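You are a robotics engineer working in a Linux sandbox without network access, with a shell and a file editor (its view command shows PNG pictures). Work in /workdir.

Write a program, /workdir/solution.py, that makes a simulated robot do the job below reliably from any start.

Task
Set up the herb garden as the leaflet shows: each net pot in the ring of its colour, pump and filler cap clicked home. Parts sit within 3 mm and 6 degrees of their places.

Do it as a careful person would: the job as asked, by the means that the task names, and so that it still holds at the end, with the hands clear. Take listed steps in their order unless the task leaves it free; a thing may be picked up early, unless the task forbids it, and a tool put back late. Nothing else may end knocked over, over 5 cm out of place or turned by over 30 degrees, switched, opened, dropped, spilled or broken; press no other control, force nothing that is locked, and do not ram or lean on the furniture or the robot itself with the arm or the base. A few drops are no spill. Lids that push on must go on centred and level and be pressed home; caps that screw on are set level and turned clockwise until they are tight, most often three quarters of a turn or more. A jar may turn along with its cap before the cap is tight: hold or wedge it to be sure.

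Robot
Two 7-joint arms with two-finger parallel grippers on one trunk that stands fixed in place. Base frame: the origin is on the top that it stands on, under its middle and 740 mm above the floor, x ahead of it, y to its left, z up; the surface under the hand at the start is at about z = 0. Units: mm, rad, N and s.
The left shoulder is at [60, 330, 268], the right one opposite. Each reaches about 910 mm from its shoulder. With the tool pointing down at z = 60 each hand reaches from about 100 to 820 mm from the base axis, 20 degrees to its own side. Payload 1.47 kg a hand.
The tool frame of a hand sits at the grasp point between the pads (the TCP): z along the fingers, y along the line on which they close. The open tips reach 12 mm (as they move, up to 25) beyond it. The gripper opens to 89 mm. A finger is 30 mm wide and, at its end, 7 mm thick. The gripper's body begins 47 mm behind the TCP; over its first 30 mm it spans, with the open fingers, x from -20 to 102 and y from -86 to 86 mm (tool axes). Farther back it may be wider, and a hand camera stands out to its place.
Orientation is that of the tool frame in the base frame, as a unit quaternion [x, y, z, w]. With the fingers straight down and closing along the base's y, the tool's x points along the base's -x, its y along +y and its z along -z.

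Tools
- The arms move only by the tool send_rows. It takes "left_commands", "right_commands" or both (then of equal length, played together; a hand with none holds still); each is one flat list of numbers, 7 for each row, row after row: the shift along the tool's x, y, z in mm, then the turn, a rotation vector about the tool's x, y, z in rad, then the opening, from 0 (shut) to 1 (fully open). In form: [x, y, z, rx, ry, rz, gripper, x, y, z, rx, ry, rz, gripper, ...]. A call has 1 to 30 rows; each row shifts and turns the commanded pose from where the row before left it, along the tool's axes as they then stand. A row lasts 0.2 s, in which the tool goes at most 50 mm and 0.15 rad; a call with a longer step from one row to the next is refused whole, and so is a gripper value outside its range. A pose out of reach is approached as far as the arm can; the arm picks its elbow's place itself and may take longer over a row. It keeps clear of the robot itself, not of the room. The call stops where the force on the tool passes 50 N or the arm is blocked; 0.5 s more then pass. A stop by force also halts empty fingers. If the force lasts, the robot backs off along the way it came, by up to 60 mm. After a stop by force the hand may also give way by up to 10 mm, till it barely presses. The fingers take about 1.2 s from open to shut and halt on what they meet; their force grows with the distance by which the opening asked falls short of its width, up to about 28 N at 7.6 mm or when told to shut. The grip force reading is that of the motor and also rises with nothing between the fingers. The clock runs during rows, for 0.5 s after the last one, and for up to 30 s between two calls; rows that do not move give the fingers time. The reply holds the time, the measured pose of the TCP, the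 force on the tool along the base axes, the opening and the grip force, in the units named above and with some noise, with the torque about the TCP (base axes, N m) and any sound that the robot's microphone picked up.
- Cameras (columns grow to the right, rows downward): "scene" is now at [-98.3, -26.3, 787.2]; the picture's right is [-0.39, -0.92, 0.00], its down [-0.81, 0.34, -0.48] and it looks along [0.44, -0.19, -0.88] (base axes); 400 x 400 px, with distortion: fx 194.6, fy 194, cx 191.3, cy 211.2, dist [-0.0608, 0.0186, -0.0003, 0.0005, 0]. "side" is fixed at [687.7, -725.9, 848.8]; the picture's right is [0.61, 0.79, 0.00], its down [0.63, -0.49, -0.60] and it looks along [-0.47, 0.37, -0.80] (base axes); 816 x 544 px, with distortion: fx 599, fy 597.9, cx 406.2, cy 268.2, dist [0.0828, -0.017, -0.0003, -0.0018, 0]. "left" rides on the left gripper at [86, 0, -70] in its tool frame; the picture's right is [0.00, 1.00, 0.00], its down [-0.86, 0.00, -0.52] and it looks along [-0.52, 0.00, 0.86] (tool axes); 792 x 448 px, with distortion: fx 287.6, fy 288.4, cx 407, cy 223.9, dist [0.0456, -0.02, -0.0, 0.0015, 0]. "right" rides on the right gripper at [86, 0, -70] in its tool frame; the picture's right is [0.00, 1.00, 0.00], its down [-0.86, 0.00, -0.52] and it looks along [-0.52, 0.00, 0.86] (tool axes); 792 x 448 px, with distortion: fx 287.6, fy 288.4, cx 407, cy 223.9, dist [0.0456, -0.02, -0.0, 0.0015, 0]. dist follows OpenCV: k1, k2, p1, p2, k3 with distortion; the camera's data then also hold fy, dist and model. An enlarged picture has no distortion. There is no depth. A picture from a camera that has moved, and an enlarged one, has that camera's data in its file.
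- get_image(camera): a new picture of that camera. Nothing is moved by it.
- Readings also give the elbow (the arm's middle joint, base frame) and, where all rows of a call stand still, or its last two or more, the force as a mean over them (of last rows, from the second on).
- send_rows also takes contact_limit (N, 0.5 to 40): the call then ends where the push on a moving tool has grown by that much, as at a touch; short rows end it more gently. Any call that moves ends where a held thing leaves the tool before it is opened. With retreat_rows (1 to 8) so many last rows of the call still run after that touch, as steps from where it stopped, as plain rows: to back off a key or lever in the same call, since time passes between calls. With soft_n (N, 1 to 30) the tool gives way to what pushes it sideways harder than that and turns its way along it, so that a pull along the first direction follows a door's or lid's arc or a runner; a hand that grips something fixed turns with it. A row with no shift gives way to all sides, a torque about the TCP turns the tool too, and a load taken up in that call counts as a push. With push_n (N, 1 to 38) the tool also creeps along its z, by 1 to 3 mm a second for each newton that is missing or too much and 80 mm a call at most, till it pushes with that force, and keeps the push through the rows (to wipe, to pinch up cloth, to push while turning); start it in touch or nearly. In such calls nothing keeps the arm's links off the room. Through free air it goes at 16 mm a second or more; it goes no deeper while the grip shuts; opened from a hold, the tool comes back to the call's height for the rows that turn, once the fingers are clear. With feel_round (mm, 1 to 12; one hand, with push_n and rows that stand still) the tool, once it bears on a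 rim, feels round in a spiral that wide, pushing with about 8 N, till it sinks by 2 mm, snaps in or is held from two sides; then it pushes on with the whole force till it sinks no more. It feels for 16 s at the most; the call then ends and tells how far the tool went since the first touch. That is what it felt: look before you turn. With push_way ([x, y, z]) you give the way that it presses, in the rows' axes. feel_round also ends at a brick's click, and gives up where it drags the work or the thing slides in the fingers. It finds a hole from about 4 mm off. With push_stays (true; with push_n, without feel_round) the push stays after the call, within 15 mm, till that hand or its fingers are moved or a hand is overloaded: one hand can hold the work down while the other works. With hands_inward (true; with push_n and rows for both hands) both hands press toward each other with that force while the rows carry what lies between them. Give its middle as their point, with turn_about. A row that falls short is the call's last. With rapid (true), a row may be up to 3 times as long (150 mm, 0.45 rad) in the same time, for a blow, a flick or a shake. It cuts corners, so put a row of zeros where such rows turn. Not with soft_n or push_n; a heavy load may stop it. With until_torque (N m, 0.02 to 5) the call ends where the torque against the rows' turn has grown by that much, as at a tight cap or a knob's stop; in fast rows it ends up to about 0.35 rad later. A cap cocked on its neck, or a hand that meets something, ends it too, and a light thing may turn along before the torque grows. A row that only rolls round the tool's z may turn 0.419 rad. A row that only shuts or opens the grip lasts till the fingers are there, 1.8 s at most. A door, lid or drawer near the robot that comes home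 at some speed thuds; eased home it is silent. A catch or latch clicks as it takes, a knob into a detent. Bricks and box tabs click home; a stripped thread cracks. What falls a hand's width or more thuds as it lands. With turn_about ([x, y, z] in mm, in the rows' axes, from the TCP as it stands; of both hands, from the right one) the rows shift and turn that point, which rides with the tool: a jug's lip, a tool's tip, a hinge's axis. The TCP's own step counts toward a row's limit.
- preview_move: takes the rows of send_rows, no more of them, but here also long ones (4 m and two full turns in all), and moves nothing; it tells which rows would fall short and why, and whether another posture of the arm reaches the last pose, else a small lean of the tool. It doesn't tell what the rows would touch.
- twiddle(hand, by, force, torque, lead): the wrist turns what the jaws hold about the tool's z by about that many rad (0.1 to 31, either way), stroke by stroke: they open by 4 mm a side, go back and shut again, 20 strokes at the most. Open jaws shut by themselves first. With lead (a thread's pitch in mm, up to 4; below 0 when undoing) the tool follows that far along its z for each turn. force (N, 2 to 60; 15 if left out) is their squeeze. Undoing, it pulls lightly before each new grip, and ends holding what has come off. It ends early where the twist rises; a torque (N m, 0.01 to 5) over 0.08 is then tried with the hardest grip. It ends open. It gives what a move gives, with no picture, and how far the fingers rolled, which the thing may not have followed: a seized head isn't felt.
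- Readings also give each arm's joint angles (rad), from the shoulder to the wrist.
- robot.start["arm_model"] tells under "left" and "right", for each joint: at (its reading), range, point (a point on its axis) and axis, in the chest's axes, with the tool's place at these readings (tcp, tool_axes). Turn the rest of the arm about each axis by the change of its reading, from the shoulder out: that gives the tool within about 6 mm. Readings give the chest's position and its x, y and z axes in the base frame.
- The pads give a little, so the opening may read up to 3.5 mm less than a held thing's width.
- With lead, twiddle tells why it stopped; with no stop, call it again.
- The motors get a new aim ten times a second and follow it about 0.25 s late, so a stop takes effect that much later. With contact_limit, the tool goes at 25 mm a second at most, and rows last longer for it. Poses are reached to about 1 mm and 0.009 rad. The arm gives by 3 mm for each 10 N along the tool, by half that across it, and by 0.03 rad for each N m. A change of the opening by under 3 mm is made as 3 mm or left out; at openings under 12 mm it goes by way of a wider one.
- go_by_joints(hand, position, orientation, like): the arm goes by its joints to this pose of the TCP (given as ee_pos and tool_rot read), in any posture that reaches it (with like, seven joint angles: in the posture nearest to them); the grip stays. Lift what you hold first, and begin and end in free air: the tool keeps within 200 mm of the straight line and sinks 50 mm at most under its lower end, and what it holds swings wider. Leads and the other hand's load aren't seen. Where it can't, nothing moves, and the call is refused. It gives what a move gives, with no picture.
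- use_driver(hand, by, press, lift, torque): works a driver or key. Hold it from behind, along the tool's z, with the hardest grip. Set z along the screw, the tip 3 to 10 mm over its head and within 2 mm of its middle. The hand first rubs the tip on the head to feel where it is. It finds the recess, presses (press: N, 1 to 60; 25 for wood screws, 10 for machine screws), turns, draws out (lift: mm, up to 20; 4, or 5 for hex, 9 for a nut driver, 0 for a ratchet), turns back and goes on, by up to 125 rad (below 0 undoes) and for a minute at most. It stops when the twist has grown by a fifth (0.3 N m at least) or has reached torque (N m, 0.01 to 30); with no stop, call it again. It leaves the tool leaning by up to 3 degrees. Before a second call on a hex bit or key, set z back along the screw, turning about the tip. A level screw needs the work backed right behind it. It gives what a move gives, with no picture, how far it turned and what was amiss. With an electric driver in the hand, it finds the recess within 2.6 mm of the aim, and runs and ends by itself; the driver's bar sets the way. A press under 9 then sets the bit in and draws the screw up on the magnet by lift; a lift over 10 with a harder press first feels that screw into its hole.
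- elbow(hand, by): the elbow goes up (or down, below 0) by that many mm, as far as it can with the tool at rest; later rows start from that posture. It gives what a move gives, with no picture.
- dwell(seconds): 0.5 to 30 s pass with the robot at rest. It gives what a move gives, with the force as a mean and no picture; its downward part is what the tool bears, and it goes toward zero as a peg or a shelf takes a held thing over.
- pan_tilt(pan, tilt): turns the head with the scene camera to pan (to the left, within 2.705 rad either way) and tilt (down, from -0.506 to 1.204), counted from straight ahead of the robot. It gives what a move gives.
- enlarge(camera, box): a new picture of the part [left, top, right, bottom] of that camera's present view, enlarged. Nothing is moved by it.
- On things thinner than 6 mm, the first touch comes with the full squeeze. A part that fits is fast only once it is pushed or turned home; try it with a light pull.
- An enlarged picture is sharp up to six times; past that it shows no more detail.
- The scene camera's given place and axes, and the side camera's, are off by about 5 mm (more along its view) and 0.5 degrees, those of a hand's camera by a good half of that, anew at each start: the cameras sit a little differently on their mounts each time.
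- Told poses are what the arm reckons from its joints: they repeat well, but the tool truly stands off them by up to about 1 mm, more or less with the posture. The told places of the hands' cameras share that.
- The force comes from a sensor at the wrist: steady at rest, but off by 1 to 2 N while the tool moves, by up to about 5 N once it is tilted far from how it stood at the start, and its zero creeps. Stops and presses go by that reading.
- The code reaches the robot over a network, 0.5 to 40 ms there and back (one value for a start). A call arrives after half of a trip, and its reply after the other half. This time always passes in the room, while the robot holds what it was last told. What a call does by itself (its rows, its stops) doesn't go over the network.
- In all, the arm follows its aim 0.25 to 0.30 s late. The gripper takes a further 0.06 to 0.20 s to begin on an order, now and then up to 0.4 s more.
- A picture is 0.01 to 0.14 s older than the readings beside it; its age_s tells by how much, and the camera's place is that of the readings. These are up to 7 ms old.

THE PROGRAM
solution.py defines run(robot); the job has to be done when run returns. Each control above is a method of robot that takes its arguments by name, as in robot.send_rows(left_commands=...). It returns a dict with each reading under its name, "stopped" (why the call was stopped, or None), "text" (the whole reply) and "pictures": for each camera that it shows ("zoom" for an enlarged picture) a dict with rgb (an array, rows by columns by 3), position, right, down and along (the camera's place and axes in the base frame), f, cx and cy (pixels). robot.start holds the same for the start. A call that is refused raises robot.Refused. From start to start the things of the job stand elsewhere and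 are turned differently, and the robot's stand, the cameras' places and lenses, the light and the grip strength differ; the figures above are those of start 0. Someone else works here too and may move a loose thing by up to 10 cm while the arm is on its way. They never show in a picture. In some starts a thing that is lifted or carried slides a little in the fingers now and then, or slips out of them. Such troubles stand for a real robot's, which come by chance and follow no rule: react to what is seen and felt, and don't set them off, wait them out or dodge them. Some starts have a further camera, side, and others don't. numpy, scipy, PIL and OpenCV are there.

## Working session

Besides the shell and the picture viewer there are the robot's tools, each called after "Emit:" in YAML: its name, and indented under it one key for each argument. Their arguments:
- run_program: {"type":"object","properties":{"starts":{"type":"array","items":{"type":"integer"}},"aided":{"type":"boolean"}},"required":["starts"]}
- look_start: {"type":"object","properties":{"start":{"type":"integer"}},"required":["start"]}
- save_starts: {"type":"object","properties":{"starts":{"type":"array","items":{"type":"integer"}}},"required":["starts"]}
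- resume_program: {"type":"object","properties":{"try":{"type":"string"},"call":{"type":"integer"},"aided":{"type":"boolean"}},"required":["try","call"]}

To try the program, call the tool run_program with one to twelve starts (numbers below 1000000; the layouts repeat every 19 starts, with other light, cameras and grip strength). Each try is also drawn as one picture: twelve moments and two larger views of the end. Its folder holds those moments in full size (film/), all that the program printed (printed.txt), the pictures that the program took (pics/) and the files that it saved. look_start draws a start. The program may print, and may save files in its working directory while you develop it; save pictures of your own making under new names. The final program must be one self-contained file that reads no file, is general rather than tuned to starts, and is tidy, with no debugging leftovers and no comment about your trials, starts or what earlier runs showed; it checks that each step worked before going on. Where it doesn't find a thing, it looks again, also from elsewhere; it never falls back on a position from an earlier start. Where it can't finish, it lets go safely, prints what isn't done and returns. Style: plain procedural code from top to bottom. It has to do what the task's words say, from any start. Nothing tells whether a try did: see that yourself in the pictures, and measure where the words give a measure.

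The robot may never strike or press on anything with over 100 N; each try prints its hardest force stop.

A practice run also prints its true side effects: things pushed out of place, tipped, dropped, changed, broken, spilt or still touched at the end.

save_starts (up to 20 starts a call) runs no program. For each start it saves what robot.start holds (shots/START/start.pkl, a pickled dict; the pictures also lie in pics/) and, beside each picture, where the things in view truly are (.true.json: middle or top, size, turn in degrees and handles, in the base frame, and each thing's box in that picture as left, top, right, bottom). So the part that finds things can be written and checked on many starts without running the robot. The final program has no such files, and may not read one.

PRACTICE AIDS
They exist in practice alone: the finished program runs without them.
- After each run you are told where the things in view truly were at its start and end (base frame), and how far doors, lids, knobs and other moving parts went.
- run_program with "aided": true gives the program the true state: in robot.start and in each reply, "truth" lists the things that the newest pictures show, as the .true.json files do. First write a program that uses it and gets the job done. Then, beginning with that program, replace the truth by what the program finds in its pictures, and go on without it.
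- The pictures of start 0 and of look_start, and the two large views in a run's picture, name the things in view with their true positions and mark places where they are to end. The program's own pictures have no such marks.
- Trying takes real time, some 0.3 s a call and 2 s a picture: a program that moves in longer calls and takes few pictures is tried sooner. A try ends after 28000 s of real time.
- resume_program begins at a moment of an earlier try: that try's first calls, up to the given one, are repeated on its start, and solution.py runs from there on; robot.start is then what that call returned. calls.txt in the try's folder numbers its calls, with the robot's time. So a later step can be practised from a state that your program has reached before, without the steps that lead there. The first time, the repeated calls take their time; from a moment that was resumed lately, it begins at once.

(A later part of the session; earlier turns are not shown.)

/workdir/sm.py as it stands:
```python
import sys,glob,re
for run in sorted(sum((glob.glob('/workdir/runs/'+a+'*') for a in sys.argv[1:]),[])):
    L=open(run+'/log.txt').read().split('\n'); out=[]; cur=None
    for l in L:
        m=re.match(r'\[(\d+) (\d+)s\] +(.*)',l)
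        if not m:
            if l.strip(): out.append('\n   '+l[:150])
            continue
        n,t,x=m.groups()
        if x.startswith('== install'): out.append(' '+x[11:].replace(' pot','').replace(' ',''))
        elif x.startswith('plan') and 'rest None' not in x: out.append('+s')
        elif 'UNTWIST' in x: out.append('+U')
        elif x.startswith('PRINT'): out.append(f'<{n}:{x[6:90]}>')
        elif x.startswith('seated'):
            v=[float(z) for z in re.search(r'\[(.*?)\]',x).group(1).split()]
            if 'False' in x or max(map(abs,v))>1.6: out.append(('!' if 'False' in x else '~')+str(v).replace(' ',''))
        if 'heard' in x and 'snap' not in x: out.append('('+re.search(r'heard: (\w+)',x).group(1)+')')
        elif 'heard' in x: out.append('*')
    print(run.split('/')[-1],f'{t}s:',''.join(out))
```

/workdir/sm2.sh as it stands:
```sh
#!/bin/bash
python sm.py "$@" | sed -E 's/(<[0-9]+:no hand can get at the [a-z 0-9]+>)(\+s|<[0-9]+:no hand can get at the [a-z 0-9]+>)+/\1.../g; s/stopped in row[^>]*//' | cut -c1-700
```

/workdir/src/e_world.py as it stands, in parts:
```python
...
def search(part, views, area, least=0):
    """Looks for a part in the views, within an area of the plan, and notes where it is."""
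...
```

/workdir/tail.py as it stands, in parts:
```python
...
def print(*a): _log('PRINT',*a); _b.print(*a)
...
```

```bash
cd /workdir && ./sm2.sh 024 | cut -c1-520; cat > t25.py <<'E'
import sys,re,glob,numpy as np
np.set_printoptions(suppress=True,linewidth=200,precision=1)
for run in sorted(sum((glob.glob('runs/'+a+'*') for a in sys.argv[1:]),[])):
    L=open(run+'/log.txt').read().split('\n'); tank=None; out=[]; tr=[]; deck=None
    for i,l in enumerate(L):
        m=re.search(r'v\d+ tank e.*?\[(.*?)\] yaw',l)
        if m: tank=np.array(eval(m[1]))
        m=re.search(r'v\d+ deck e.*?\[(.*?)\] yaw.*?(err \[(.*?)\])?( true|$)',l)
        if m: deck=np.array(eval(m[1])); de=np.array(eval(m[3])) if m[3] else None
        m=re.search(r'seated (deck|\w+ pot|plug 4|dome 4) True',l)
        if m and len(out)<7: out.append((deck-tank)[:2]); tr.append((deck-de)[:2] if de is not None else [0,0])
    print(run[-7:],'deck-tank x',np.array(out)[:,0],'y',np.array(out)[:,1],'true x',np.array(tr)[:,0].round().astype(int)%100)
E
python t25.py 024
```

```text
024_start10 1049s:  float+U<111:the left hand did not arrive (out of reach)> pump<242:the pump has slipped out>* float? deck green+s purple yellow+s<378:the yellow pot has slipped out><407:the fingers did not close on the yellow pot><412:the yellow pot is not where it was> orange plug1 plug2 plug3~[1.9,-0.4,0.3] plug4 dome1 dome2 dome3![1.0,-2.2,-0.1] dome4~[1.7,0.5,-0.1] cap+U* post+U dome1? dome2? dome3?~[1.3,-2.0,-0.2] dome4? lamp<768:the lamp is not where it was><836:The herb garden is set up.>
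024_start12 706s:  float pump+s* float? deck green purple yellow orange+s plug1+s plug2 plug3~[-1.7,-1.1,0.3] plug4 dome1 dome2 dome3 dome4 cap* post dome1? dome2? dome3? dome4? lamp<546:The herb garden is set up.>
024_start13 779s:  float pump+s+s* float? deck green purple yellow orange+s plug1 plug2 plug3 plug4 dome1 dome2 dome3 dome4 cap* post dome1? dome2? dome3?~[0.5,1.9,0.0] dome4? lamp<645:The herb garden is set up.>
024_start14 922s:  float+U pump+U+s* float?+U deck green purple+U yellow+s orange plug1 plug2 plug3 plug4 dome1~[0.6,1.8,-0.4] dome2~[0.3,2.0,-0.3] dome3~[0.6,1.8,-0.7] dome4 cap+s<643:the cap does not go in>* post dome1?~[0.4,1.9,-0.4] dome2?~[0.6,2.5,-0.1] dome3?~[0.9,2.6,-0.2] dome4?~[0.6,2.7,0.1] lamp<761:The herb garden is set up.>
024_start15 816s:  float pump+U+s+s* float? deck green purple+U yellow+U orange+s+U plug1 plug2 plug3~[-1.7,-0.5,0.2] plug4+s dome1 dome2 dome3 dome4 cap* post dome1? dome2? dome3? dome4? lamp<571:the lamp has slipped out><622:The herb garden is set up.>
024_start16 984s:  float+U pump+s* float? deck green+s(thud)<238:the green pot has slipped out> purple+s+U yellow+s<341:the fingers did not close on the yellow pot>+s<354:the yellow pot is not where it was>+s+s+s+s+s orange plug1~[-0.1,-1.8,0.4] plug2~[-1.0,-2.0,0.4] plug3 plug4~[-0.9,-2.2,0.3] dome1 dome2 dome3 dome4 cap* post dome1? dome2? dome3? dome4? lamp<695:the lamp has slipped out><754:The herb garden is set up.>
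024_start17 1060s:  float pump+s+U<221:the pump does not go in><306:the pump does not go in>* float? deck green purple+s yellow+s~[0.4,-1.7,-0.2] orange+s+U plug1 plug2~[-0.3,-2.0,0.2] plug3~[-0.4,-1.9,0.1] plug4~[1.8,-0.6,0.1] dome1+U dome2 dome3 dome4 cap+U*(pop) post+U dome1? dome2? dome3?~[0.9,-1.8,-0.1] dome4?~[1.7,-0.2,-0.1] lamp<848:The herb garden is set up.>
024_start18 792s:  float+U pump+s+s+U* float?+U deck![-0.1,-1.0,5.1] green purple yellow+s+U orange plug1+U~[1.7,-0.4,0.2] plug2 plug3 plug4 dome1 dome2 dome3![2.3,0.4,0.0] dome4 cap* post dome1? dome2?~[1.9,0.1,-0.2] dome3? dome4? lamp<623:The herb garden is set up.>
024_start8 746s:  float pump+s+s* float? deck green purple yellow orange+s+U plug1 plug2 plug3 plug4 dome1~[2.2,-0.3,-0.3] dome2~[1.9,0.4,0.1] dome3![2.5,0.5,-0.1]~[2.1,0.0,0.0] dome4 cap* post dome1?~[2.0,-0.5,-0.2] dome2?~[2.1,0.4,0.0] dome3?~[2.0,-0.4,-0.1] dome4? lamp<571:the lamp cannot be put in from this grip>+U<604:The herb garden is set up.>
start10 deck-tank x [0.6 0.8 0.7 0.8 0.9 0.6 0.9] y [-0.9 -0.4  0.2  0.3  0.2  0.  -0.9] true x [58 58 58 58 58 58 58]
start12 deck-tank x [-0.2 -0.4 -0.4 -0.7 -0.9 -0.1 -0.2] y [ 0.8 -0.3  0.3 -0.1 -0.3  0.2  0.3] true x [7 7 7 6 6 7 7]
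start13 deck-tank x [ 0.2  0.  -0.5 -1.2 -1.1 -0.8 -0.9] y [0.3 0.7 1.1 0.9 1.  0.8 1. ] true x [6 6 6 5 5 5 5]
start14 deck-tank x [0.1 0.7 0.7 0.9 0.7 0.9 0.9] y [0.4 0.6 0.5 0.9 0.9 1.  1. ] true x [7 8 8 8 8 8 8]
start15 deck-tank x [-0.5 -0.5 -0.9 -0.8 -1.1 -1.  -0.8] y [-0.5  0.3  0.5  0.   0.2  0.1  0.2] true x [6 6 6 6 6 6 6]
start16 deck-tank x [ 0.4  0.4  0.2  0.1 -0.1 -0.1 -0.1] y [-0.1 -1.1 -0.9 -0.7 -1.  -0.9 -0.9] true x [57 57 56 56 56 56 56]
start17 deck-tank x [0.3 0.4 0.4 0.7 0.7 0.7 0.7] y [-0.6 -1.2 -0.9 -0.7 -1.  -0.9 -0.8] true x [57 58 57 58 58 58 58]
start18 deck-tank x [0.1 0.6 0.7 0.6 0.7 0.8 0.7] y [-0.5 -0.5 -0.4 -0.6 -0.5 -0.2  0. ] true x [7 8 8 8 8 8 8]
_start8 deck-tank x [-0.5  0.   0.4  0.5  0.5  0.9  0.9] y [ 0.5 -0.3  0.  -0.1  0.   0.2  0.3] true x [6 7 7 7 8 8 8]
```

```bash
cd /workdir; ls; wc -l src/*.py tail.py; cat build.py; ls runs | tail -30
```

```text
build.py
cal0.pkl
collect.py
dev.py
dev_fit.py
dev_models.py
dims.py
e1.py
ed.py
exp1.py
exp_deck.py
exp_post.py
lg.sh
lib0.py
mont.py
o1.txt
o2.txt
ov.py
pics
runs
shots
sm.py
sm2.sh
solution.py
src
src_v17
start0
t1.py
t10.py
t11.py
t12.py
t13.py
t14.py
t15.py
t16.py
t17.py
t18.py
t19.py
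t2.py
t20.py
t21.py
t22.py
t23.py
t24.py
t25.py
t3.py
t4.py
t5.py
t6.py
t7.py
t8.py
t9.py
tail.py
  238 src/a_base.py
  212 src/b_fit.py
  210 src/c_find.py
  116 src/d_move.py
  372 src/e_world.py
  200 src/f_plan.py
  364 src/g_hand.py
   88 tail.py
 1800 total
import glob,sys,base64,zlib
src=''.join(open(f).read() for f in sorted(glob.glob('/workdir/src/*.py')))
a=sys.argv[1:]
if a[:1]!=['final']:
    src+=open('/workdir/tail.py').read()
    src+='_RESUME=%r\n_COUNT=%d\n'%(base64.b64encode(zlib.compress(open(a[0],'rb').read())) if a else None,int(a[1]) if len(a)>1 else 99)
open('/workdir/solution.py','w').write(src)
compile(src,'solution.py','exec'); print(len(src.splitlines()),'lines')
020_start0
020_start3
020_start5
020_start7
021_start1
021_start2
021_start4
022_start0
022_start1
022_start2
022_start3
022_start4
022_start7
023_start1
023_start10
023_start11
023_start5
023_start6
023_start7
023_start8
023_start9
024_start10
024_start12
024_start13
024_start14
024_start15
024_start16
024_start17
024_start18
024_start8
```

```bash
cd /workdir; cat src/a_base.py src/b_fit.py
```

```text
"""Sets up the herb garden: float, pump, deck, pots, plugs, domes, cap, post, lamp.

Every part is found and measured by fitting its shape to the edges in pictures of the hand cameras.
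Poses are 4 x 4 matrices in the base frame; lengths are in mm and angles in rad.
"""
import re
from contextlib import suppress
from itertools import product
from types import SimpleNamespace

import cv2
import numpy as np
from numpy.linalg import inv as inverse
from scipy.linalg import block_diag
from scipy.optimize import least_squares, linear_sum_assignment
from scipy.spatial import ConvexHull
from scipy.spatial.transform import Rotation

UP = np.array([0.0, 0.0, 1.0])
DOWN = np.diag([-1.0, 1.0, -1.0])
HANDS = ("left", "right")
OTHER = {"left": "right", "right": "left"}
SIDE = {"left": 1, "right": -1}
SHOULDER = {"left": np.array([60.0, 330.0]), "right": np.array([60.0, -330.0])}
FULL_WIDTH = 88.8

state = SimpleNamespace()


class Trouble(Exception):
    """A step did not work out, but may do so at another try."""


class Hopeless(Exception):
    """The job cannot be finished."""


# ---------------------------------------------------------------- poses

def rot(vector):
    return Rotation.from_rotvec(np.asarray(vector, float)).as_matrix()


def rotvec(matrix):
    return Rotation.from_matrix(matrix[:3, :3]).as_rotvec()


def about_z(angle):
    return rot([0, 0, angle])


def about_y(angle):
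    return rot([0, angle, 0])


def frame(position=(0, 0, 0), axes=None):
    pose = np.eye(4)
    pose[:3, 3] = position
    if axes is not None:
        pose[:3, :3] = axes
    return pose


def apply(pose, points):
    return np.asarray(points, float) @ pose[:3, :3].T + pose[:3, 3]


def shifted(pose, by):
    return frame(pose[:3, 3] + by, pose[:3, :3])


def unit(vector):
    return vector / np.maximum(np.linalg.norm(vector, axis=-1, keepdims=True), 1e-9)


def wrap(angle):
    return (angle + np.pi) % (2 * np.pi) - np.pi


def turn_between(a, b):
    """The rotation vector that takes direction a to direction b the shortest way."""
    axis = np.cross(a, b)
    return unit(axis) * np.arctan2(np.linalg.norm(axis), np.dot(a, b))


def angle_between(a, b):
    return np.linalg.norm(rotvec(a @ inverse(b)))


def heading(pose):
    return np.arctan2(pose[1, 0], pose[0, 0])


def lean(pose):
    """The angle between a part's own z axis and the vertical."""
    return np.arccos(np.clip(pose[2, 2], -1, 1))


def grid(xs, ys, zs=(0.0,)):
    return np.stack(np.meshgrid(xs, ys, zs, indexing="ij"), -1).reshape(-1, 3).astype(float)


# ---------------------------------------------------------------- shapes

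def block(x0, x1, y0, y1, z0, z1):
    return grid((x0, x1), (y0, y1), (z0, z1))


def circle(radius, z, x=0.0, y=0.0, count=32):
    angles = np.arange(count) * 2 * np.pi / count
    return np.stack([x + radius * np.cos(angles), y + radius * np.sin(angles), np.full(count, float(z))], 1)


def rectangle(x0, x1, y0, y1, z):
    return np.array([(x0, y0, z), (x1, y0, z), (x1, y1, z), (x0, y1, z)], float)


def lathe(*profile, x=0.0, y=0.0):
    return np.vstack([circle(radius, z, x, y) for radius, z in profile])


def hull_planes(corners):
    return np.unique(ConvexHull(corners).equations.round(5), axis=0)


def make_shape(solids, holes=(), spacing=1.5, white=False):
    """Samples the edges of convex solids and of holes or marks in their level faces.

    The top faces of a white shape are brighter than whatever borders on them.
    """
    edges = []
    for corners in solids:
        hull = ConvexHull(corners)
        for face, (triangle, neighbours) in enumerate(zip(hull.simplices, hull.neighbors)):
            for k, other in enumerate(neighbours):
                first, second = hull.equations[face, :3], hull.equations[other, :3]
                if other > face and first @ second < 0.9999:
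                    off_top = second if first[2] > 0.99 else first if second[2] > 0.99 else 0 * UP
                    edges.append((*corners[np.delete(triangle, k)], first, second, off_top))
    for outline in holes:
        edges += [(a, b, UP, UP, np.cross(UP, unit(b - a))) for a, b in zip(outline, np.roll(outline, -1, 0))]
    samples = []
    for a, b, *normals in edges:
        count = max(1, round(np.linalg.norm(b - a) / spacing))
        samples += [(a + (b - a) * (k + 0.5) / count, unit(b - a), *normals) for k in range(count)]
    points, ways, first, second, off_top = np.array(samples).transpose(1, 0, 2)
    bend = (first * second).sum(1)
    corners, hulls = np.vstack(solids), [hull_planes(solid) for solid in solids]
    inside, skin = [], [points[::max(1, round(3 / spacing))]]
    for solid, planes in zip(solids, hulls):
        low, high = solid.min(0), solid.max(0)
        filling = grid(*(np.linspace(a, b, int((b - a) / (2 * spacing)) + 3) for a, b in zip(low, high)))
        heights = filling @ planes[:, :3].T + planes[:, 3]
        depth = -heights.max(1)
        inside.append(filling[depth > 1])
        skin.append((filling + depth[:, None] * planes[heights.argmax(1), :3])[(depth > -0.01) & (depth < spacing)])
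    return {"points": points, "ways": ways, "first": first, "second": second, "darker": off_top * white,
            "sharp": (bend < 0.9) | (bend > 0.99995), "solids": solids, "corners": corners,
            "hulls": hulls, "inside": np.vstack(inside), "skin": np.vstack(skin),
            "middle": (corners.min(0) + corners.max(0)) / 2, "radius": np.linalg.norm(np.ptp(corners, axis=0)) / 2}


def hidden(hulls, eye, points):
    """Which points lie behind any of the convex hulls as seen from the eye."""
    result = np.zeros(len(points), bool)
    for planes in hulls:
        start = planes[:, :3] @ eye + planes[:, 3] + 0.05
        slope = (points - eye) @ planes[:, :3].T
        crossing = -start / np.where(np.abs(slope) < 1e-9, 1e-9, slope)
        enter = np.where(slope < -1e-9, crossing, 0).max(1)
        leave = np.where(slope >= -1e-9, crossing, 1).min(1)
        result |= (enter < leave) & (enter < 0.999)
    return result


# Tank, deck and lamp have x towards their back and y along their length. The origin lies in the middle of a
# part's foot; that of the lamp lies on its top, over the socket.
RING_Y = (84.0, 28.0, -28.0, -84.0)
RING_X = 18.0
POT_COLOURS = ("yellow", "orange", "green", "purple")
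FLOOR_Z, LEDGE_Z, RIM_Z = 8.0, 56.0, 64.5
CUP_AT = (-32.0, 100.0, FLOOR_Z)
PEG_AT = (-32.0, -50.0, FLOOR_Z)
FILLER_AT = (-33.0, -100.0, 5.0)
SOCKET_X, SOCKET_Z = 72.5, 20.0

SHAPES = {
    "tank": make_shape(
        [block(-60, -56, -130, 130, 4, RIM_Z), block(56, 60, -130, 130, 4, RIM_Z),
         block(-60, 60, -130, -126, 4, RIM_Z), block(-60, 60, 126, 130, 4, RIM_Z),
         block(-58, 58, -128, 128, 5, FLOOR_Z), block(60, 85, -12.5, 12.5, 4, RIM_Z),
         block(-56, 56, 120, 126, 4, LEDGE_Z), block(-56, 56, -126, -120, 4, LEDGE_Z),
         lathe((15.6, FLOOR_Z), (15.6, 22), x=CUP_AT[0], y=CUP_AT[1]),
         lathe((4, FLOOR_Z), (4, 17), (3.2, 18), x=PEG_AT[0], y=PEG_AT[1])],
        [rectangle(SOCKET_X - 8.3, SOCKET_X + 8.3, -8.3, 8.3, RIM_Z), circle(13.4, 22, *CUP_AT[:2]),
         rectangle(-56, 56, -120, 120, FLOOR_Z + 0.1)[::-1]],
        spacing=3, white=True),
    "deck": make_shape(
        [block(-54.8, 54.8, -124.8, 124.8, 0, 5), block(-49.6, -38.4, -34.5, 34.5, 5, 22.5)],
        [circle(radius, 5, RING_X, y) for radius in (27, 18.8) for y in RING_Y]
        + [circle(4.8, 5, *CUP_AT[:2]), circle(9, 5, *FILLER_AT[:2])], spacing=3),
    "lamp": make_shape(
        [block(-75.5, -35.5, -109.7, 109.7, -13.6, 0), block(-35.5, 12.3, -12.3, 12.3, -14, 0),
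         block(-12.3, 12.3, -12.3, 12.3, -38, -14)], [rectangle(-58.5, -52.5, -100, 100, 0)], spacing=3, white=True),
    "post": make_shape([np.vstack([block(-8, 8, -8, 8, 1.4, 168.6), block(-6.6, 6.6, -6.6, 6.6, 0, 170)])], spacing=2),
    "float": make_shape([lathe((12, 0), (12, 25.5), (8, 29.5)), lathe((3, 29.5), (3, 67.7), (1, 70))]),
    "pump": make_shape([lathe((16, 0), (16, 26.5), (14.5, 28)), lathe((5, 28), (5, 39), (4, 40))]),
    "pot": make_shape([lathe((13.1, 0), (18, 34)), lathe((21.2, 34), (21.2, 44))], [circle(16.65, 44)]),
    "plug": make_shape([lathe((10.2, 0), (14.2, 36), (14.2, 54))], [circle(4, 54)]),
    "dome": make_shape([lathe((25, 0), (25, 32.5), (22, 36))]),
    "cap": make_shape([lathe((8.8, 0), (8.8, 5.3)), lathe((12.4, 5.3), (12.4, 16.5), (11, 18))]),
    "leaflet": make_shape([np.vstack([block(0, 150, -210, 210, 0, 3), block(140, 150, -210, 210, 285, 290)])],
                          spacing=8),
    "rack": make_shape([block(-14, 14, -14, 14, 0, 30), block(-110, -20, 35, 45, 0, 25),
                        block(-110, -20, 155, 165, 0, 25)], spacing=3),
    "column": make_shape([lathe((64, 0), (64, 12)), lathe((50, 12), (50, 160)), lathe((62, 160), (62, 330))], spacing=8),
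    "pole": make_shape([lathe((50, 0), (50, 110)), lathe((18, 110), (18, 600))], spacing=8),
}


def tip_reach(width):
    """How far the fingertips reach beyond the TCP at an opening: they move on an arc."""
    return np.sqrt(55 ** 2 - (width / 2 - 9) ** 2) - 30.6


def finger_boxes(width, widest=None):
    """Boxes (tool frame) that hold the fingers and their links at all openings from width to widest."""
    inner, outer = width / 2, (widest or width) / 2
    tip, back = tip_reach(max(width, 18)), tip_reach(widest or width)
    one = [(-15, 15, inner, outer + 7, back - 41, tip), (-10, 10, inner, outer + 14, back - 42, tip - 9),
           (-12, 12, inner + 2, outer + 24, back - 55, tip - 38),
           (-10, 10, inner + 10, min(outer + 52, 86), back - 85, tip - 52)]
    return one + [(x0, x1, -y1, -y0, z0, z1) for x0, x1, y0, y1, z0, z1 in one]


BODY_BOXES = [(-24, 24, -52, 52, -85, -47), (-38, 38, -55, 55, -185, -85), (-56, -30, -22, 22, -119, -79),
              (-48, 48, -48, 48, -300, -185)]
CAMERA_BOXES = [(72, 108, -14, 14, -100, -65), (30, 80, -8, 8, -130, -85)]


# ---------------------------------------------------------------- fitting shapes to pictures

def camera_pose(picture):
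    axes = np.stack([picture["right"], picture["down"], picture["along"]], 1)
    return frame(picture["position"], Rotation.from_matrix(axes).as_matrix())


def make_view(hand, picture, width):
    """An enlarged (undistorted) picture with all that is needed to measure in it."""
    told = camera_pose(picture)
    held_at = told @ inverse(state.camera_on_tool[hand])
    own = [block(*np.add(box, (-1, 1) * 3)) for box in finger_boxes(width) + BODY_BOXES[:1]]
    return {"hand": hand, "told": told, "tool": held_at, "own": [hull_planes(box) for box in own],
            "fingers": [apply(held_at, box) for box in own],
            "f": picture["f"], "centre": np.array([picture["cx"], picture["cy"]]), "rgb": picture["rgb"],
            "smooth": cv2.GaussianBlur(picture["rgb"].astype(np.float32), (0, 0), 0.8)}


def camera(view):
    return view["told"] @ state.mount[view["hand"]]


def project(view, points):
    local = apply(inverse(camera(view)), points)
    return view["centre"] + view["f"] * local[..., :2] / np.maximum(local[..., 2:], 1)


def in_sight(view, points, blockers=()):
    """Which points are in the picture and neither behind the hand nor behind a blocker (kind, pose)."""
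    pixels = project(view, points)
    result = (pixels > 3).all(1) & (pixels < np.array(view["rgb"].shape[1::-1]) - 4).all(1)
    eye = camera(view)[:3, 3]
    for hulls, pose in [(view["own"], view["tool"])] + [(SHAPES[kind]["hulls"], pose) for kind, pose in blockers]:
        if result.any():
            back = inverse(pose)
            result[result] = ~hidden(hulls, apply(back, eye), apply(back, points[result]))
    return result


def in_the_way(kind, pose, views, things):
    """Those of the things (kind, pose) that may hide some of a part in the views."""
    centre, radius = middle(kind, pose), SHAPES[kind]["radius"]
    sight = np.vstack([np.linspace(centre, camera(view)[:3, 3], 20) for view in views])
    return [(other, at) for other, at in things if other != "dome"
            and np.linalg.norm(sight - middle(other, at), axis=1).min() < radius + SHAPES[other]["radius"] + 10]


def edges_in_view(kind, pose, view, blockers=()):
    """The edge samples of a part that a view shows, or None.

    "rate" is how many pixels an edge moves along its normal for each mm that its point moves.
    """
    shape, seen_from = SHAPES[kind], camera(view)
    rays = apply(inverse(pose), seen_from[:3, 3]) - shape["points"]
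    first, second = (rays * shape["first"]).sum(1) > 0, (rays * shape["second"]).sum(1) > 0
    chosen = np.flatnonzero((first != second) | (first & shape["sharp"]))
    chosen = chosen[in_sight(view, apply(pose, shape["points"][chosen]), [(kind, pose), *blockers])]
    if len(chosen) < 8:
        return None
    points = apply(pose, shape["points"][chosen])
    pixels = project(view, points)
    along, darker = (project(view, points + 0.1 * shape[key][chosen] @ pose[:3, :3].T) - pixels
                     for key in ("ways", "darker"))
    normals = unit(along)[:, ::-1] * [-1, 1]
    local = apply(inverse(seen_from), points)
    rate = view["f"] / local[:, 2:] * np.column_stack([normals, -(normals * local[:, :2]).sum(1) / local[:, 2]])
    return {"points": points, "pixels": pixels, "normals": normals, "rate": rate @ seen_from[:3, :3].T,
            "falling": np.sign((darker * normals).sum(1)), "scale": view["f"] / np.median(local[:, 2])}


def edge_strengths(view, edges, count, step=1.0):
    """The change of colour across each edge sample, at offsets of -count to count steps along its normal."""
    offsets = np.arange(-count - 1, count + 2)[None, :, None] * step
    normals = edges["normals"]
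    line = edges["pixels"][:, None] + offsets * normals[:, None]
    colours = sum(cv2.remap(view["smooth"], (line + beside * normals[:, None, ::-1] * [1, -1]).astype(np.float32),
                            None, cv2.INTER_LINEAR, borderMode=cv2.BORDER_REPLICATE) for beside in (-1.5, 0, 1.5))
    change = (colours[:, 2:] - colours[:, :-2]) / 6
    falling = edges["falling"][:, None]
    return np.where(falling == 0, np.linalg.norm(change, axis=2), np.maximum(0, -falling * change.sum(2) / 1.7))


def edge_offsets(view, edges, count):
    """For each edge sample, the offset (pixels) of the likeliest edge near it, and how sure that edge is."""
    strength = edge_strengths(view, edges, count + 1)
    inner, offsets = strength[:, 1:-1], np.arange(-count, count + 1)
    peaks = (inner >= strength[:, :-2]) & (inner > strength[:, 2:]) & (inner > 1.5)
    merit = peaks * np.sqrt(np.minimum(inner, 20)) * np.exp(-0.5 * (offsets / (0.6 * count)) ** 2)
    rows, best = np.arange(len(merit)), merit.argmax(1)
    before, peak, after = (strength[rows, best + k] for k in range(3))
    found = merit[rows, best] > 0
    offset = offsets[best] + 0.5 * (before - after) / np.minimum(before - 2 * peak + after, -1e-6)
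    return found * offset, found * np.minimum(peak / 6, 1)


def doubt(shift, turn, shift_axes=np.eye(3), turn_axes=np.eye(3)):
    """How far a pose may be off (one standard deviation): shifts along and turns about the given axes."""
    return block_diag(shift_axes[:3, :3] * shift, turn_axes[:3, :3] * turn)


def middle(kind, pose):
    return apply(pose, SHAPES[kind]["middle"])


def nudged(kind, pose, twist):
    """The pose shifted by twist[:3] and turned by twist[3:] about the part's middle."""
    axes = rot(twist[3:]) @ pose[:3, :3]
    return frame(middle(kind, pose) + twist[:3] - axes @ SHAPES[kind]["middle"], axes)


def twist_rates(edges, about):
    return np.hstack([edges["rate"], np.cross(edges["points"] - about, edges["rate"])])


def rough_fit(kind, pose, views, spread, blockers=()):
    """Searches the whole spread, by random trials that narrow down, for the pose whose edges match best."""
    count, rates, tables = 24, [], []
    for view in views:
        edges = edges_in_view(kind, pose, view, blockers)
        if edges:
            rate = twist_rates(edges, middle(kind, pose)) @ spread
            step = max(0.6, 3 * np.percentile(np.linalg.norm(rate, axis=1), 90) / count)
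            strength = edge_strengths(view, edges, count, step)
            rates.append(rate / step)
            tables.append(strength / (strength + 5 * max(1, step)))
    if not rates:
        return pose
    every = slice(None, None, 1 + sum(map(len, rates)) // 500)
    rates, table = np.vstack(rates)[every], np.vstack(tables)[every].astype(np.float32)
    best, chance = np.zeros((1, 6)), np.random.default_rng(0)
    for blur, width in ((2.0, 1.0), (1.3, 0.4), (0.8, 0.15), (0.5, 0.06)):
        trials = best[chance.integers(len(best), size=1200)] + width * chance.normal(size=(1200, 6))
        columns = np.clip(np.rint(trials @ rates.T).astype(int) + count, 0, 2 * count)
        merit = cv2.GaussianBlur(table, (13, 1), blur)[np.arange(len(rates)), columns].mean(1)
        best = trials[np.argsort(0.002 * (trials ** 2).sum(1) - merit)[:15]]
    return nudged(kind, pose, spread @ best[0])


def edge_weights(edges, offset, sure, count):
    """Robust weights; all the samples of one view together count as about twenty independent ones."""
    noise = max(0.35, 0.08 * edges["scale"])
    return sure / (1 + (3 * offset / count) ** 2) ** 2 * min(1, 20 / len(sure)) / noise ** 2


def fit(kind, guess, views, spread, blockers=(), rough=1):
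    """The pose, within about the spread of the guess, at which the part's edges lie on those in the views."""
    pose = guess
    for k in range(rough):
        pose = rough_fit(kind, pose, views, spread * 0.4 ** k, blockers)
    off = np.linalg.pinv(spread) @ np.r_[middle(kind, pose) - middle(kind, guess), rotvec(pose @ inverse(guess))]
    for count in (5, 4, 3, 3):
        matrix, vector = np.eye(6), -off
        for view in views:
            edges = edges_in_view(kind, pose, view, blockers)
            if edges:
                offset, sure = edge_offsets(view, edges, count)
                rates = twist_rates(edges, middle(kind, pose)) @ spread
                weighted = rates.T * edge_weights(edges, offset, sure, count)
                matrix, vector = matrix + weighted @ rates, vector + weighted @ offset
        off = off + np.linalg.solve(matrix, vector)
        pose = nudged(kind, guess, spread @ off)
    return pose


def edge_support(kind, pose, views, blockers=()):
    """The share of the part's visible edges that the views confirm; each view may be a little off as a whole."""
    votes, total = 0, 10
    for view in views:
        edges = edges_in_view(kind, pose, view, blockers)
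        if edges:
            slack = max(1.0, 0.35 * edges["scale"])
            offset, sure = edge_offsets(view, edges, int(2 * slack) + 2)
            shifts = grid(*[np.linspace(-1.2, 1.2, 7) * slack] * 2)[:, :2]
            votes += ((np.abs(offset - shifts @ edges["normals"].T) < 0.8 * slack) @ np.minimum(1, 2 * sure)).max()
            total += len(offset)
    return votes / total


def calibrate(hand, tank, views):
    """Works out how a hand's camera truly sits on its mount, from views of the tank from all sides."""
    limits = np.r_[3, 3, 5, 0.006, 0.006, 0.006, 20, 20, 0.1]
    marks = rectangle(-60, 60, -100, 100, RIM_Z)
    singles = [fit("tank", tank, [view], doubt((4, 4, 5), (0.002, 0.002, 0.012)), rough=2) for view in views]
    targets = [project(view, apply(single, marks)) for view, single in zip(views, singles)]

    def use(unknowns):
        state.mount[hand] = frame(unknowns[:3], rot(unknowns[3:6]))
        return nudged("tank", tank, np.r_[unknowns[6:8], 0, 0, 0, unknowns[8]])

    def mark_misses(unknowns):
        points = apply(use(unknowns), marks)
        return np.r_[np.ravel([project(view, points) for view in views]) - np.ravel(targets), unknowns / limits]

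    def edge_misses(unknowns, matches):
        pose = use(unknowns)
        return np.concatenate([weights * ((project(view, apply(pose, points)) - pixels) * normals).sum(1)
                               for view, points, pixels, normals, weights in matches] + [unknowns / limits])

    unknowns = least_squares(mark_misses, np.zeros(9), loss="cauchy", x_scale=limits).x
    for count in (4, 3, 3):
        pose, matches = use(unknowns), []
        for view in views:
            edges = edges_in_view("tank", pose, view)
            if edges:
                offset, sure = edge_offsets(view, edges, count)
                matches.append((view, apply(inverse(pose), edges["points"]),
                                edges["pixels"] + offset[:, None] * edges["normals"], edges["normals"],
                                np.sqrt(edge_weights(edges, offset, sure, count))))
        unknowns = least_squares(edge_misses, unknowns, x_scale=limits, args=(matches,)).x
    return use(unknowns)
```

```bash
cd /workdir; cat src/c_find.py src/d_move.py
```

```text
# ---------------------------------------------------------------- finding the parts

CELL = 2.0
PLAN_X, PLAN_Y = np.arange(-60, 700, CELL), np.arange(-820, 820, CELL)

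# Ranges of hue (degrees), saturation and value, once the tank has been made white.
COLOURS = {
    "green": [(95, 150, 0.4, 1, 0.04, 9)],
    "purple": [(250, 310, 0.4, 1, 0.03, 9)],
    "yellow": [(43, 72, 0.52, 1, 0.25, 9), (31, 43, 0.78, 1, 0.2, 9)],
    "orange": [(4, 33, 0.7, 1, 0.2, 9)],
    "red": [(-14, 8, 0.5, 1, 0.22, 9)],
    "brown": [(5, 28, 0.35, 0.92, 0.2, 0.56), (0, 35, 0.4, 1, 0.03, 0.2)],
    "blue": [(200, 240, 0.32, 1, 0.12, 9), (205, 235, 0.22, 1, 0.7, 9)],
    "black and blue": [(-30, 45, 0, 0.35, 0, 0.55), (180, 330, 0, 0.35, 0, 0.55), (-30, 330, 0, 0.8, 0, 0.16),
                       (200, 240, 0.32, 1, 0.12, 9)],
    "white": [(-30, 330, 0, 0.2, 0.68, 9), (180, 260, 0, 0.35, 0.95, 9)],
    "white and green": [(-30, 330, 0, 0.2, 0.68, 9), (180, 260, 0, 0.35, 0.95, 9), (95, 150, 0.3, 1, 0.4, 9)],
}
# How far each kind of part leans in the ways in which it can come to rest.
RESTS = {"float": (0, 1.57), "pump": (0, 1.57), "pot": (0, 1.38, np.pi), "plug": (0, 1.455, np.pi),
         "cap": (0, 1.57, np.pi), "lamp": (0, -0.35), "post": (1.57, 1.25, 0.9)}


def plan_point(index, z):
    return np.array([PLAN_X[index[0]], PLAN_Y[index[1]], z])


def plan_cells(points):
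    """Column and row in the plan."""
    return (points[..., 1::-1] - [PLAN_Y[0], PLAN_X[0]]) / CELL


def paint(image, outlines, value):
    for outline in outlines:
        cv2.fillConvexPoly(image, cv2.convexHull(np.clip(8 * outline, -1e6, 1e6).astype(np.int32)), value, shift=3)
    return image


def outlines_in(view, kind, pose):
    return [project(view, apply(pose, solid)) for solid in SHAPES[kind]["solids"]]


def from_above(view, image, z):
    """An image of the view redrawn on the level plane at height z, and the mask of what it covers."""
    lens = np.array([[view["f"], 0, view["centre"][0]], [0, view["f"], view["centre"][1]], [0, 0, 1]])
    to_pixels = lens @ inverse(camera(view))[:3] @ [[0, CELL, PLAN_X[0]], [CELL, 0, PLAN_Y[0]], [0, 0, z], [0, 0, 1]]
    free = paint(np.ones(image.shape[:2], np.float32), [project(view, box) for box in view["fingers"]], 0)
    flags = cv2.INTER_LINEAR | cv2.WARP_INVERSE_MAP
    drawn, covered = (cv2.warpPerspective(each, to_pixels, (len(PLAN_Y), len(PLAN_X)), flags=flags)
                      for each in (image, free))
    depth = np.add.outer(to_pixels[2, 1] * np.arange(len(PLAN_X)), to_pixels[2, 0] * np.arange(len(PLAN_Y)))
    return drawn, cv2.erode(covered, np.ones((3, 3))) * (depth + to_pixels[2, 2] > 0) > 0.99


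def peaks(scores, least, apart, most):
    """The indices of the highest scores that lie some way apart."""
    scores, found = scores.astype(np.float32), []
    while len(found) < most and scores.max() > least:
        found.append(np.unravel_index(scores.argmax(), scores.shape))
        cv2.circle(scores, (int(found[-1][1]), int(found[-1][0])), int(apart / CELL), -1, -1)
    return found


def colours_at(views, points, blockers):
    colours = []
    for view in views:
        columns, rows = project(view, points[in_sight(view, points, blockers)]).astype(int).T
        colours += list(view["smooth"][rows, columns])
    return np.reshape(colours, (-1, 3))


def white_point(views, tank):
    """The colour of the tank's floor where it is brightest without being overexposed."""
    floor = apply(tank, grid(np.arange(-50, 51, 10), np.arange(-110, 111, 10), [FLOOR_Z + 0.1]))
    colours = colours_at(views, floor, [("tank", tank)])
    colours = colours[np.argsort(colours.max(1) % 250)[-len(colours) // 10:]]
    return np.median(colours / colours.mean(1, keepdims=True), 0).astype(np.float32) ** 0.85


def disc(diameter):
    return cv2.getStructuringElement(cv2.MORPH_ELLIPSE, (int(diameter / CELL) | 1,) * 2)


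def map_table(views, tank):
    """Makes masks of the plan: where the table is, where it is bare and where boards lie on it."""
    around = apply(tank, grid([-80, 110, 130, 150], np.arange(-120, 121, 10)))
    votes = seen = 0
    for hand in HANDS:
        own = [view for view in views if view["hand"] == hand]
        colour = np.median(unit(colours_at(own, around, [("tank", tank)])), 0)
        for view in own:
            alike = np.linalg.norm(unit(view["smooth"]) - colour, axis=2) < 0.06
            drawn, covered = from_above(view, alike.astype(np.float32), 0)
            votes, seen = votes + drawn * covered, seen + covered
    state.bare = cv2.morphologyEx((votes > 0.6 * seen).astype(np.uint8), cv2.MORPH_OPEN, disc(30))
    table = paint(state.bare.copy(), [np.argwhere(state.bare)[:, ::-1]], 1)
    state.table = cv2.erode(table, disc(40), borderValue=0)
    state.boards = cv2.morphologyEx(table - state.bare, cv2.MORPH_OPEN, disc(90))


def colour_mask(view, colour):
    if "hsv" not in view:
        balanced = view["smooth"] / state.white[view["hand"]] / 255
        hue, saturation, value = cv2.split(cv2.cvtColor(balanced, cv2.COLOR_RGB2HSV))
        view["hsv"] = cv2.merge([(hue + 30) % 360 - 30, saturation, value])
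    return np.any([cv2.inRange(view["hsv"], limits[::2], limits[1::2]) for limits in COLOURS[colour]], 0)


def colour_plans(views, colour, z, blockers):
    """For each view, a plan that is positive where the colour is, negative where it is not and 0 where unknown."""
    plans = []
    for view in views:
        image = np.where(colour_mask(view, colour), 1, -0.7).astype(np.float32)
        for kind, pose in blockers:
            if in_sight(view, apply(pose, SHAPES[kind]["points"][::10])).any():
                paint(image, outlines_in(view, kind, pose), 0)
        eye = camera(view)[:3, 3]
        shrink = cv2.getRotationMatrix2D(tuple(plan_cells(eye)), 0, 1 - z / eye[2])
        over_table = cv2.warpAffine(state.table, shrink, state.table.shape[::-1])
        plans.append(np.multiply(*from_above(view, image, z)) * over_table)
    return np.array(plans)


def colour_share(kind, colour, pose, views, blockers):
    """The share of a part's silhouettes that has its colour."""
    inside = matching = 0
    for view in views:
        points = apply(pose, SHAPES[kind]["inside"])
        columns, rows = project(view, points[in_sight(view, points, blockers)]).round().astype(int).T
        if len(rows):
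            inside, matching = inside + len(rows), matching + colour_mask(view, colour)[rows, columns].sum()
    return matching / (inside + 5)


def resting(kind, spot, leaning, turn):
    """The pose of a part that rests with its middle over a spot of the ground."""
    axes = about_z(turn) @ about_y(leaning)
    return frame(spot - [*(axes @ SHAPES[kind]["middle"])[:2], (SHAPES[kind]["corners"] @ axes[2]).min()], axes)


def silhouette_match(kind, pose, views, plans, index, z, reach):
    """Shifts a pose, by up to reach cells, to where its silhouettes cover most of the colour; gives score and pose."""
    half = int(np.ptp(SHAPES[kind]["corners"], axis=0).max() / 2 / CELL) + 14
    size, total = 2 * (half + reach) + 1, 0
    for view, plan in zip(views, plans):
        eye = camera(view)[:3, 3]
        rays = [apply(pose, solid) - eye for solid in SHAPES[kind]["solids"]]
        outlines = [plan_cells(eye + ray * (z - eye[2]) / ray[:, 2:]) - index[::-1] + half for ray in rays]
        stencil = paint(np.zeros((2 * half + 1,) * 2, np.float32), outlines, 1)
        window = cv2.getRectSubPix(plan, (size, size), (float(index[1]), float(index[0])))
        total = total + cv2.matchTemplate(window, stencil, cv2.TM_CCORR) / len(views)
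    shift = CELL * (np.array(np.unravel_index(total.argmax(), total.shape)) - reach)
    return total.max(), shifted(pose, [*shift, 0])


def colour_guesses(kind, colour, views, ground, leanings, area, blockers):
    """For each patch of a part's colour, the score and the pose that explain it best at each leaning."""
    z, large = ground + 18, kind in ("lamp", "post")
    plans = colour_plans(views, colour, z, blockers)
    marks = colour_plans(views, colour.split()[-1], z, blockers) if " " in colour else plans
    share, marked = ((each > 0).sum(0) / ((each != 0).sum(0) + 1.0) for each in (plans, marks))
    patches = np.maximum(0, cv2.GaussianBlur(share, (0, 0), 5) - (not large) * cv2.GaussianBlur(share, (0, 0), 16))
    patches = np.sqrt(patches * (cv2.GaussianBlur(marked, (0, 0), 3) + 0.03))
    guesses = []
    for index in peaks(patches * area, 0.08, 110 if large else 30, 5):
        seeing = [k for k, plan in enumerate(plans)
                  if np.abs(cv2.getRectSubPix(plan, (9, 9), (float(index[1]), float(index[0])))).mean() > 0.1]
        for leaning in leanings if seeing else ():
            turns = np.radians(np.arange(0, 360, 8 if large else 20 if 0 < leaning < 3 else 360))
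            matches = [silhouette_match(kind, resting(kind, plan_point(index, ground), leaning, turn),
                                        [views[k] for k in seeing], plans[seeing], index, z, 55 if large else 12)
                       for turn in turns]
            for ends in ([matches] if len(turns) == 1 else opposite_ends(matches)):
                guesses.append(max(ends, key=lambda match: match[0]))
    return guesses


def opposite_ends(matches):
    """Splits matches at evenly spaced turns into those near the best one and those that face the other way."""
    best, count = int(np.argmax([score for score, _ in matches])), len(matches)
    return [[matches[(best + side + k) % count] for k in (-1, 0, 1)] for side in (0, count // 2)]


def outline_guesses(kind, views, rest, z, turns, area, most):
    """Poses, shifted and turned from a pose of rest, whose level edges at height z match those seen from above."""
    field, count = 0, 0.3
    for view in views:
        drawn, covered = from_above(view, view["smooth"], z)
        gx, gy = (cv2.Sobel(drawn, -1, *order, scale=1 / 8) for order in ((0, 1), (1, 0)))
        xx, yy, xy = (gx * gx).sum(2), (gy * gy).sum(2), (gx * gy).sum(2)
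        field = field + covered[..., None] * np.dstack([xx - yy, 2 * xy]) / (xx + yy + 9)[..., None]
        count = count + covered
    field = cv2.GaussianBlur((field / count[..., None]).astype(np.float32), (0, 0), 0.7)
    points, ways = apply(rest, SHAPES[kind]["points"]), SHAPES[kind]["ways"] @ rest[:3, :3].T
    level = (np.abs(points[:, 2] - z) < 4) & (np.abs(ways[:, 2]) < 0.1)
    half = int(np.linalg.norm(points[level, :2], axis=1).max() / CELL) + 2
    scores = []
    for turn in turns:
        cells = np.rint(points[level] @ about_z(turn).T / CELL).astype(int)[:, :2] + half
        doubled = 2 * (np.arctan2(ways[level, 1], ways[level, 0]) + turn)
        stencil = np.zeros((2 * half + 1, 2 * half + 1, 2), np.float32)
        np.add.at(stencil, tuple(cells.T), -np.column_stack([np.cos(doubled), np.sin(doubled)]) / level.sum())
        scores.append(sum(cv2.filter2D(field[..., k], -1, stencil[..., k], borderType=cv2.BORDER_CONSTANT)
                          for k in range(2)))
    scores = np.array(scores)
    return [frame(plan_point(index, 0), about_z(turns[scores[(slice(None), *index)].argmax()])) @ rest
            for index in peaks(scores.max(0) * area, 0.1, 20, most)]


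# ---------------------------------------------------------------- moving

def tool_pose(hand):
    return frame(state.reading[hand + "_ee_pos"], Rotation.from_quat(state.reading[hand + "_tool_rot"]).as_matrix())


def jaw_width(hand):
    return state.reading[hand + "_gripper_width"]


def pointing_down(position, yaw, pitch=0.0):
    """A tool pose; at yaw 0 the camera is on the robot's side of the fingers."""
    return frame(position, about_z(yaw) @ about_y(pitch) @ DOWN)


def polar(hand, pose):
    """Radius, azimuth and height round the hand's shoulder, the wrist's roll and the tool's lean (two numbers)."""
    x, y = pose[:2, 3] - SHOULDER[hand]
    azimuth, tilt = np.arctan2(y, x), turn_between(-UP, pose[:3, 2])
    roll = wrap(heading(rot(-tilt) @ pose[:3, :3] @ DOWN) - azimuth - np.pi)
    return np.array([np.hypot(x, y), azimuth, pose[2, 3], roll, *(about_z(-azimuth) @ tilt)[:2]])


def from_polar(hand, place):
    radius, azimuth, z, roll, *tilt = place
    x, y = SHOULDER[hand] + radius * np.array([np.cos(azimuth), np.sin(azimuth)])
    return frame((x, y, z), about_z(azimuth) @ rot([*tilt, 0]) @ about_z(roll + np.pi) @ DOWN)


def upright(hand, pose):
    """The nearest pose in easy reach with the fingers straight down."""
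    radius, azimuth, z, roll, *_ = polar(hand, pose)
    return from_polar(hand, (np.clip(radius, 260, 600), azimuth, z, roll, 0, 0))


def arc(hand, start, goal, step=40.0, turn=0.135):
    """Poses on a way round the shoulder, on which the wrist never rolls through its stop."""
    first = polar(hand, start)
    span = polar(hand, goal) - first
    length = np.linalg.norm([span[0], span[1] * (first[0] + max(span[0], 0)), span[2]])
    leaning = np.linalg.norm([first[4:], first[4:] + span[4:]], axis=1).max()
    angle = np.hypot(span[1] + span[3], np.linalg.norm(span[4:])) + leaning * min(abs(span[1]), abs(span[3]))
    count = int(max(length / step, angle / turn)) + 1
    return [from_polar(hand, first + span * k / count) for k in range(1, count + 1)]


def line(start, goal, step=40.0):
    shift, turn = goal[:3, 3] - start[:3, 3], rotvec(goal @ inverse(start))
    count = int(max(np.linalg.norm(shift) / step, np.linalg.norm(turn) / 0.135)) + 1
    return [frame(start[:3, 3] + shift * k / count, rot(turn * k / count) @ start[:3, :3])
            for k in range(1, count + 1)]


def commands(hand, poses):
    steps = [inverse(a) @ b for a, b in zip([state.aim[hand], *poses], poses)]
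    return {hand + "_commands": [float(x) for step in steps for x in (*step[:3, 3], *rotvec(step), state.opening[hand])]}


def play(hand, poses, **options):
    """Takes the tool through the poses; returns why it was stopped, if it was."""
    for first in range(0, len(poses), 30):
        batch = poses[first:first + 30]
        state.reading = state.robot.send_rows(**commands(hand, batch), **options)
        state.snapped |= bool(re.search("heard:.*(snap|click)", state.reading["text"]))
        miss = inverse(batch[-1]) @ tool_pose(hand)
        far = np.linalg.norm(miss[:3, 3]) > 2 or np.linalg.norm(rotvec(miss)) > 0.02
        share = 1.0 if far or state.reading["stopped"] else 0.3
        state.aim[hand] = batch[-1] @ frame(share * miss[:3, 3], rot(share * rotvec(miss)))
        if state.held and "left the tool" in (state.reading["stopped"] or ""):
            raise Trouble(f"the {state.held.part.name} has slipped out")
        if state.reading["stopped"]:
            return state.reading["stopped"]
    return None


def follow(hand, poses):
    """Takes the tool through the poses and makes sure that it has arrived."""
    goal = poses[-1]
    for _ in range(3):
        stopped = play(hand, [*poses, goal])
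        miss = inverse(goal) @ tool_pose(hand)
        distance, angle = np.linalg.norm(miss[:3, 3]), np.linalg.norm(rotvec(miss))
        if stopped or distance > 25 or angle > 0.15:
            break
        if distance < 2 and angle < 0.02:
            return
        poses = line(state.aim[hand], goal)
    raise Trouble(f"the {hand} hand did not arrive ({stopped or 'out of reach'})")


def in_reach(hand, *goals, skip=0):
    """Whether the arm can go to each of the goals in turn; the ways to the first skip of them do not count."""
    poses, counted = [state.aim[hand]], 1
    for k, goal in enumerate(goals):
        poses += arc(hand, poses[-1], goal, 150, 0.6)
        counted = len(poses) - 1 if k < skip else counted
    chosen = np.unique(np.linspace(1, len(poses) - 1, 30).round().astype(int))
    try:
        text = state.robot.preview_move(**commands(hand, [poses[k] for k in chosen]))["text"]
    except state.robot.Refused:
        return False
    if "fall short" not in text:
        return True
    rows = re.findall(r"\d+", text.split("fall short")[1].split("(")[0])
    return bool(rows) and all(chosen[int(row) - 1] < counted for row in rows)


def set_jaws(hand, width):
    state.opening[hand] = float(np.clip(width / FULL_WIDTH, 0, 1))
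    play(hand, [state.aim[hand]] * 2)


def at_height(pose, z):
    return shifted(pose, (z - pose[2, 3]) * UP)
```

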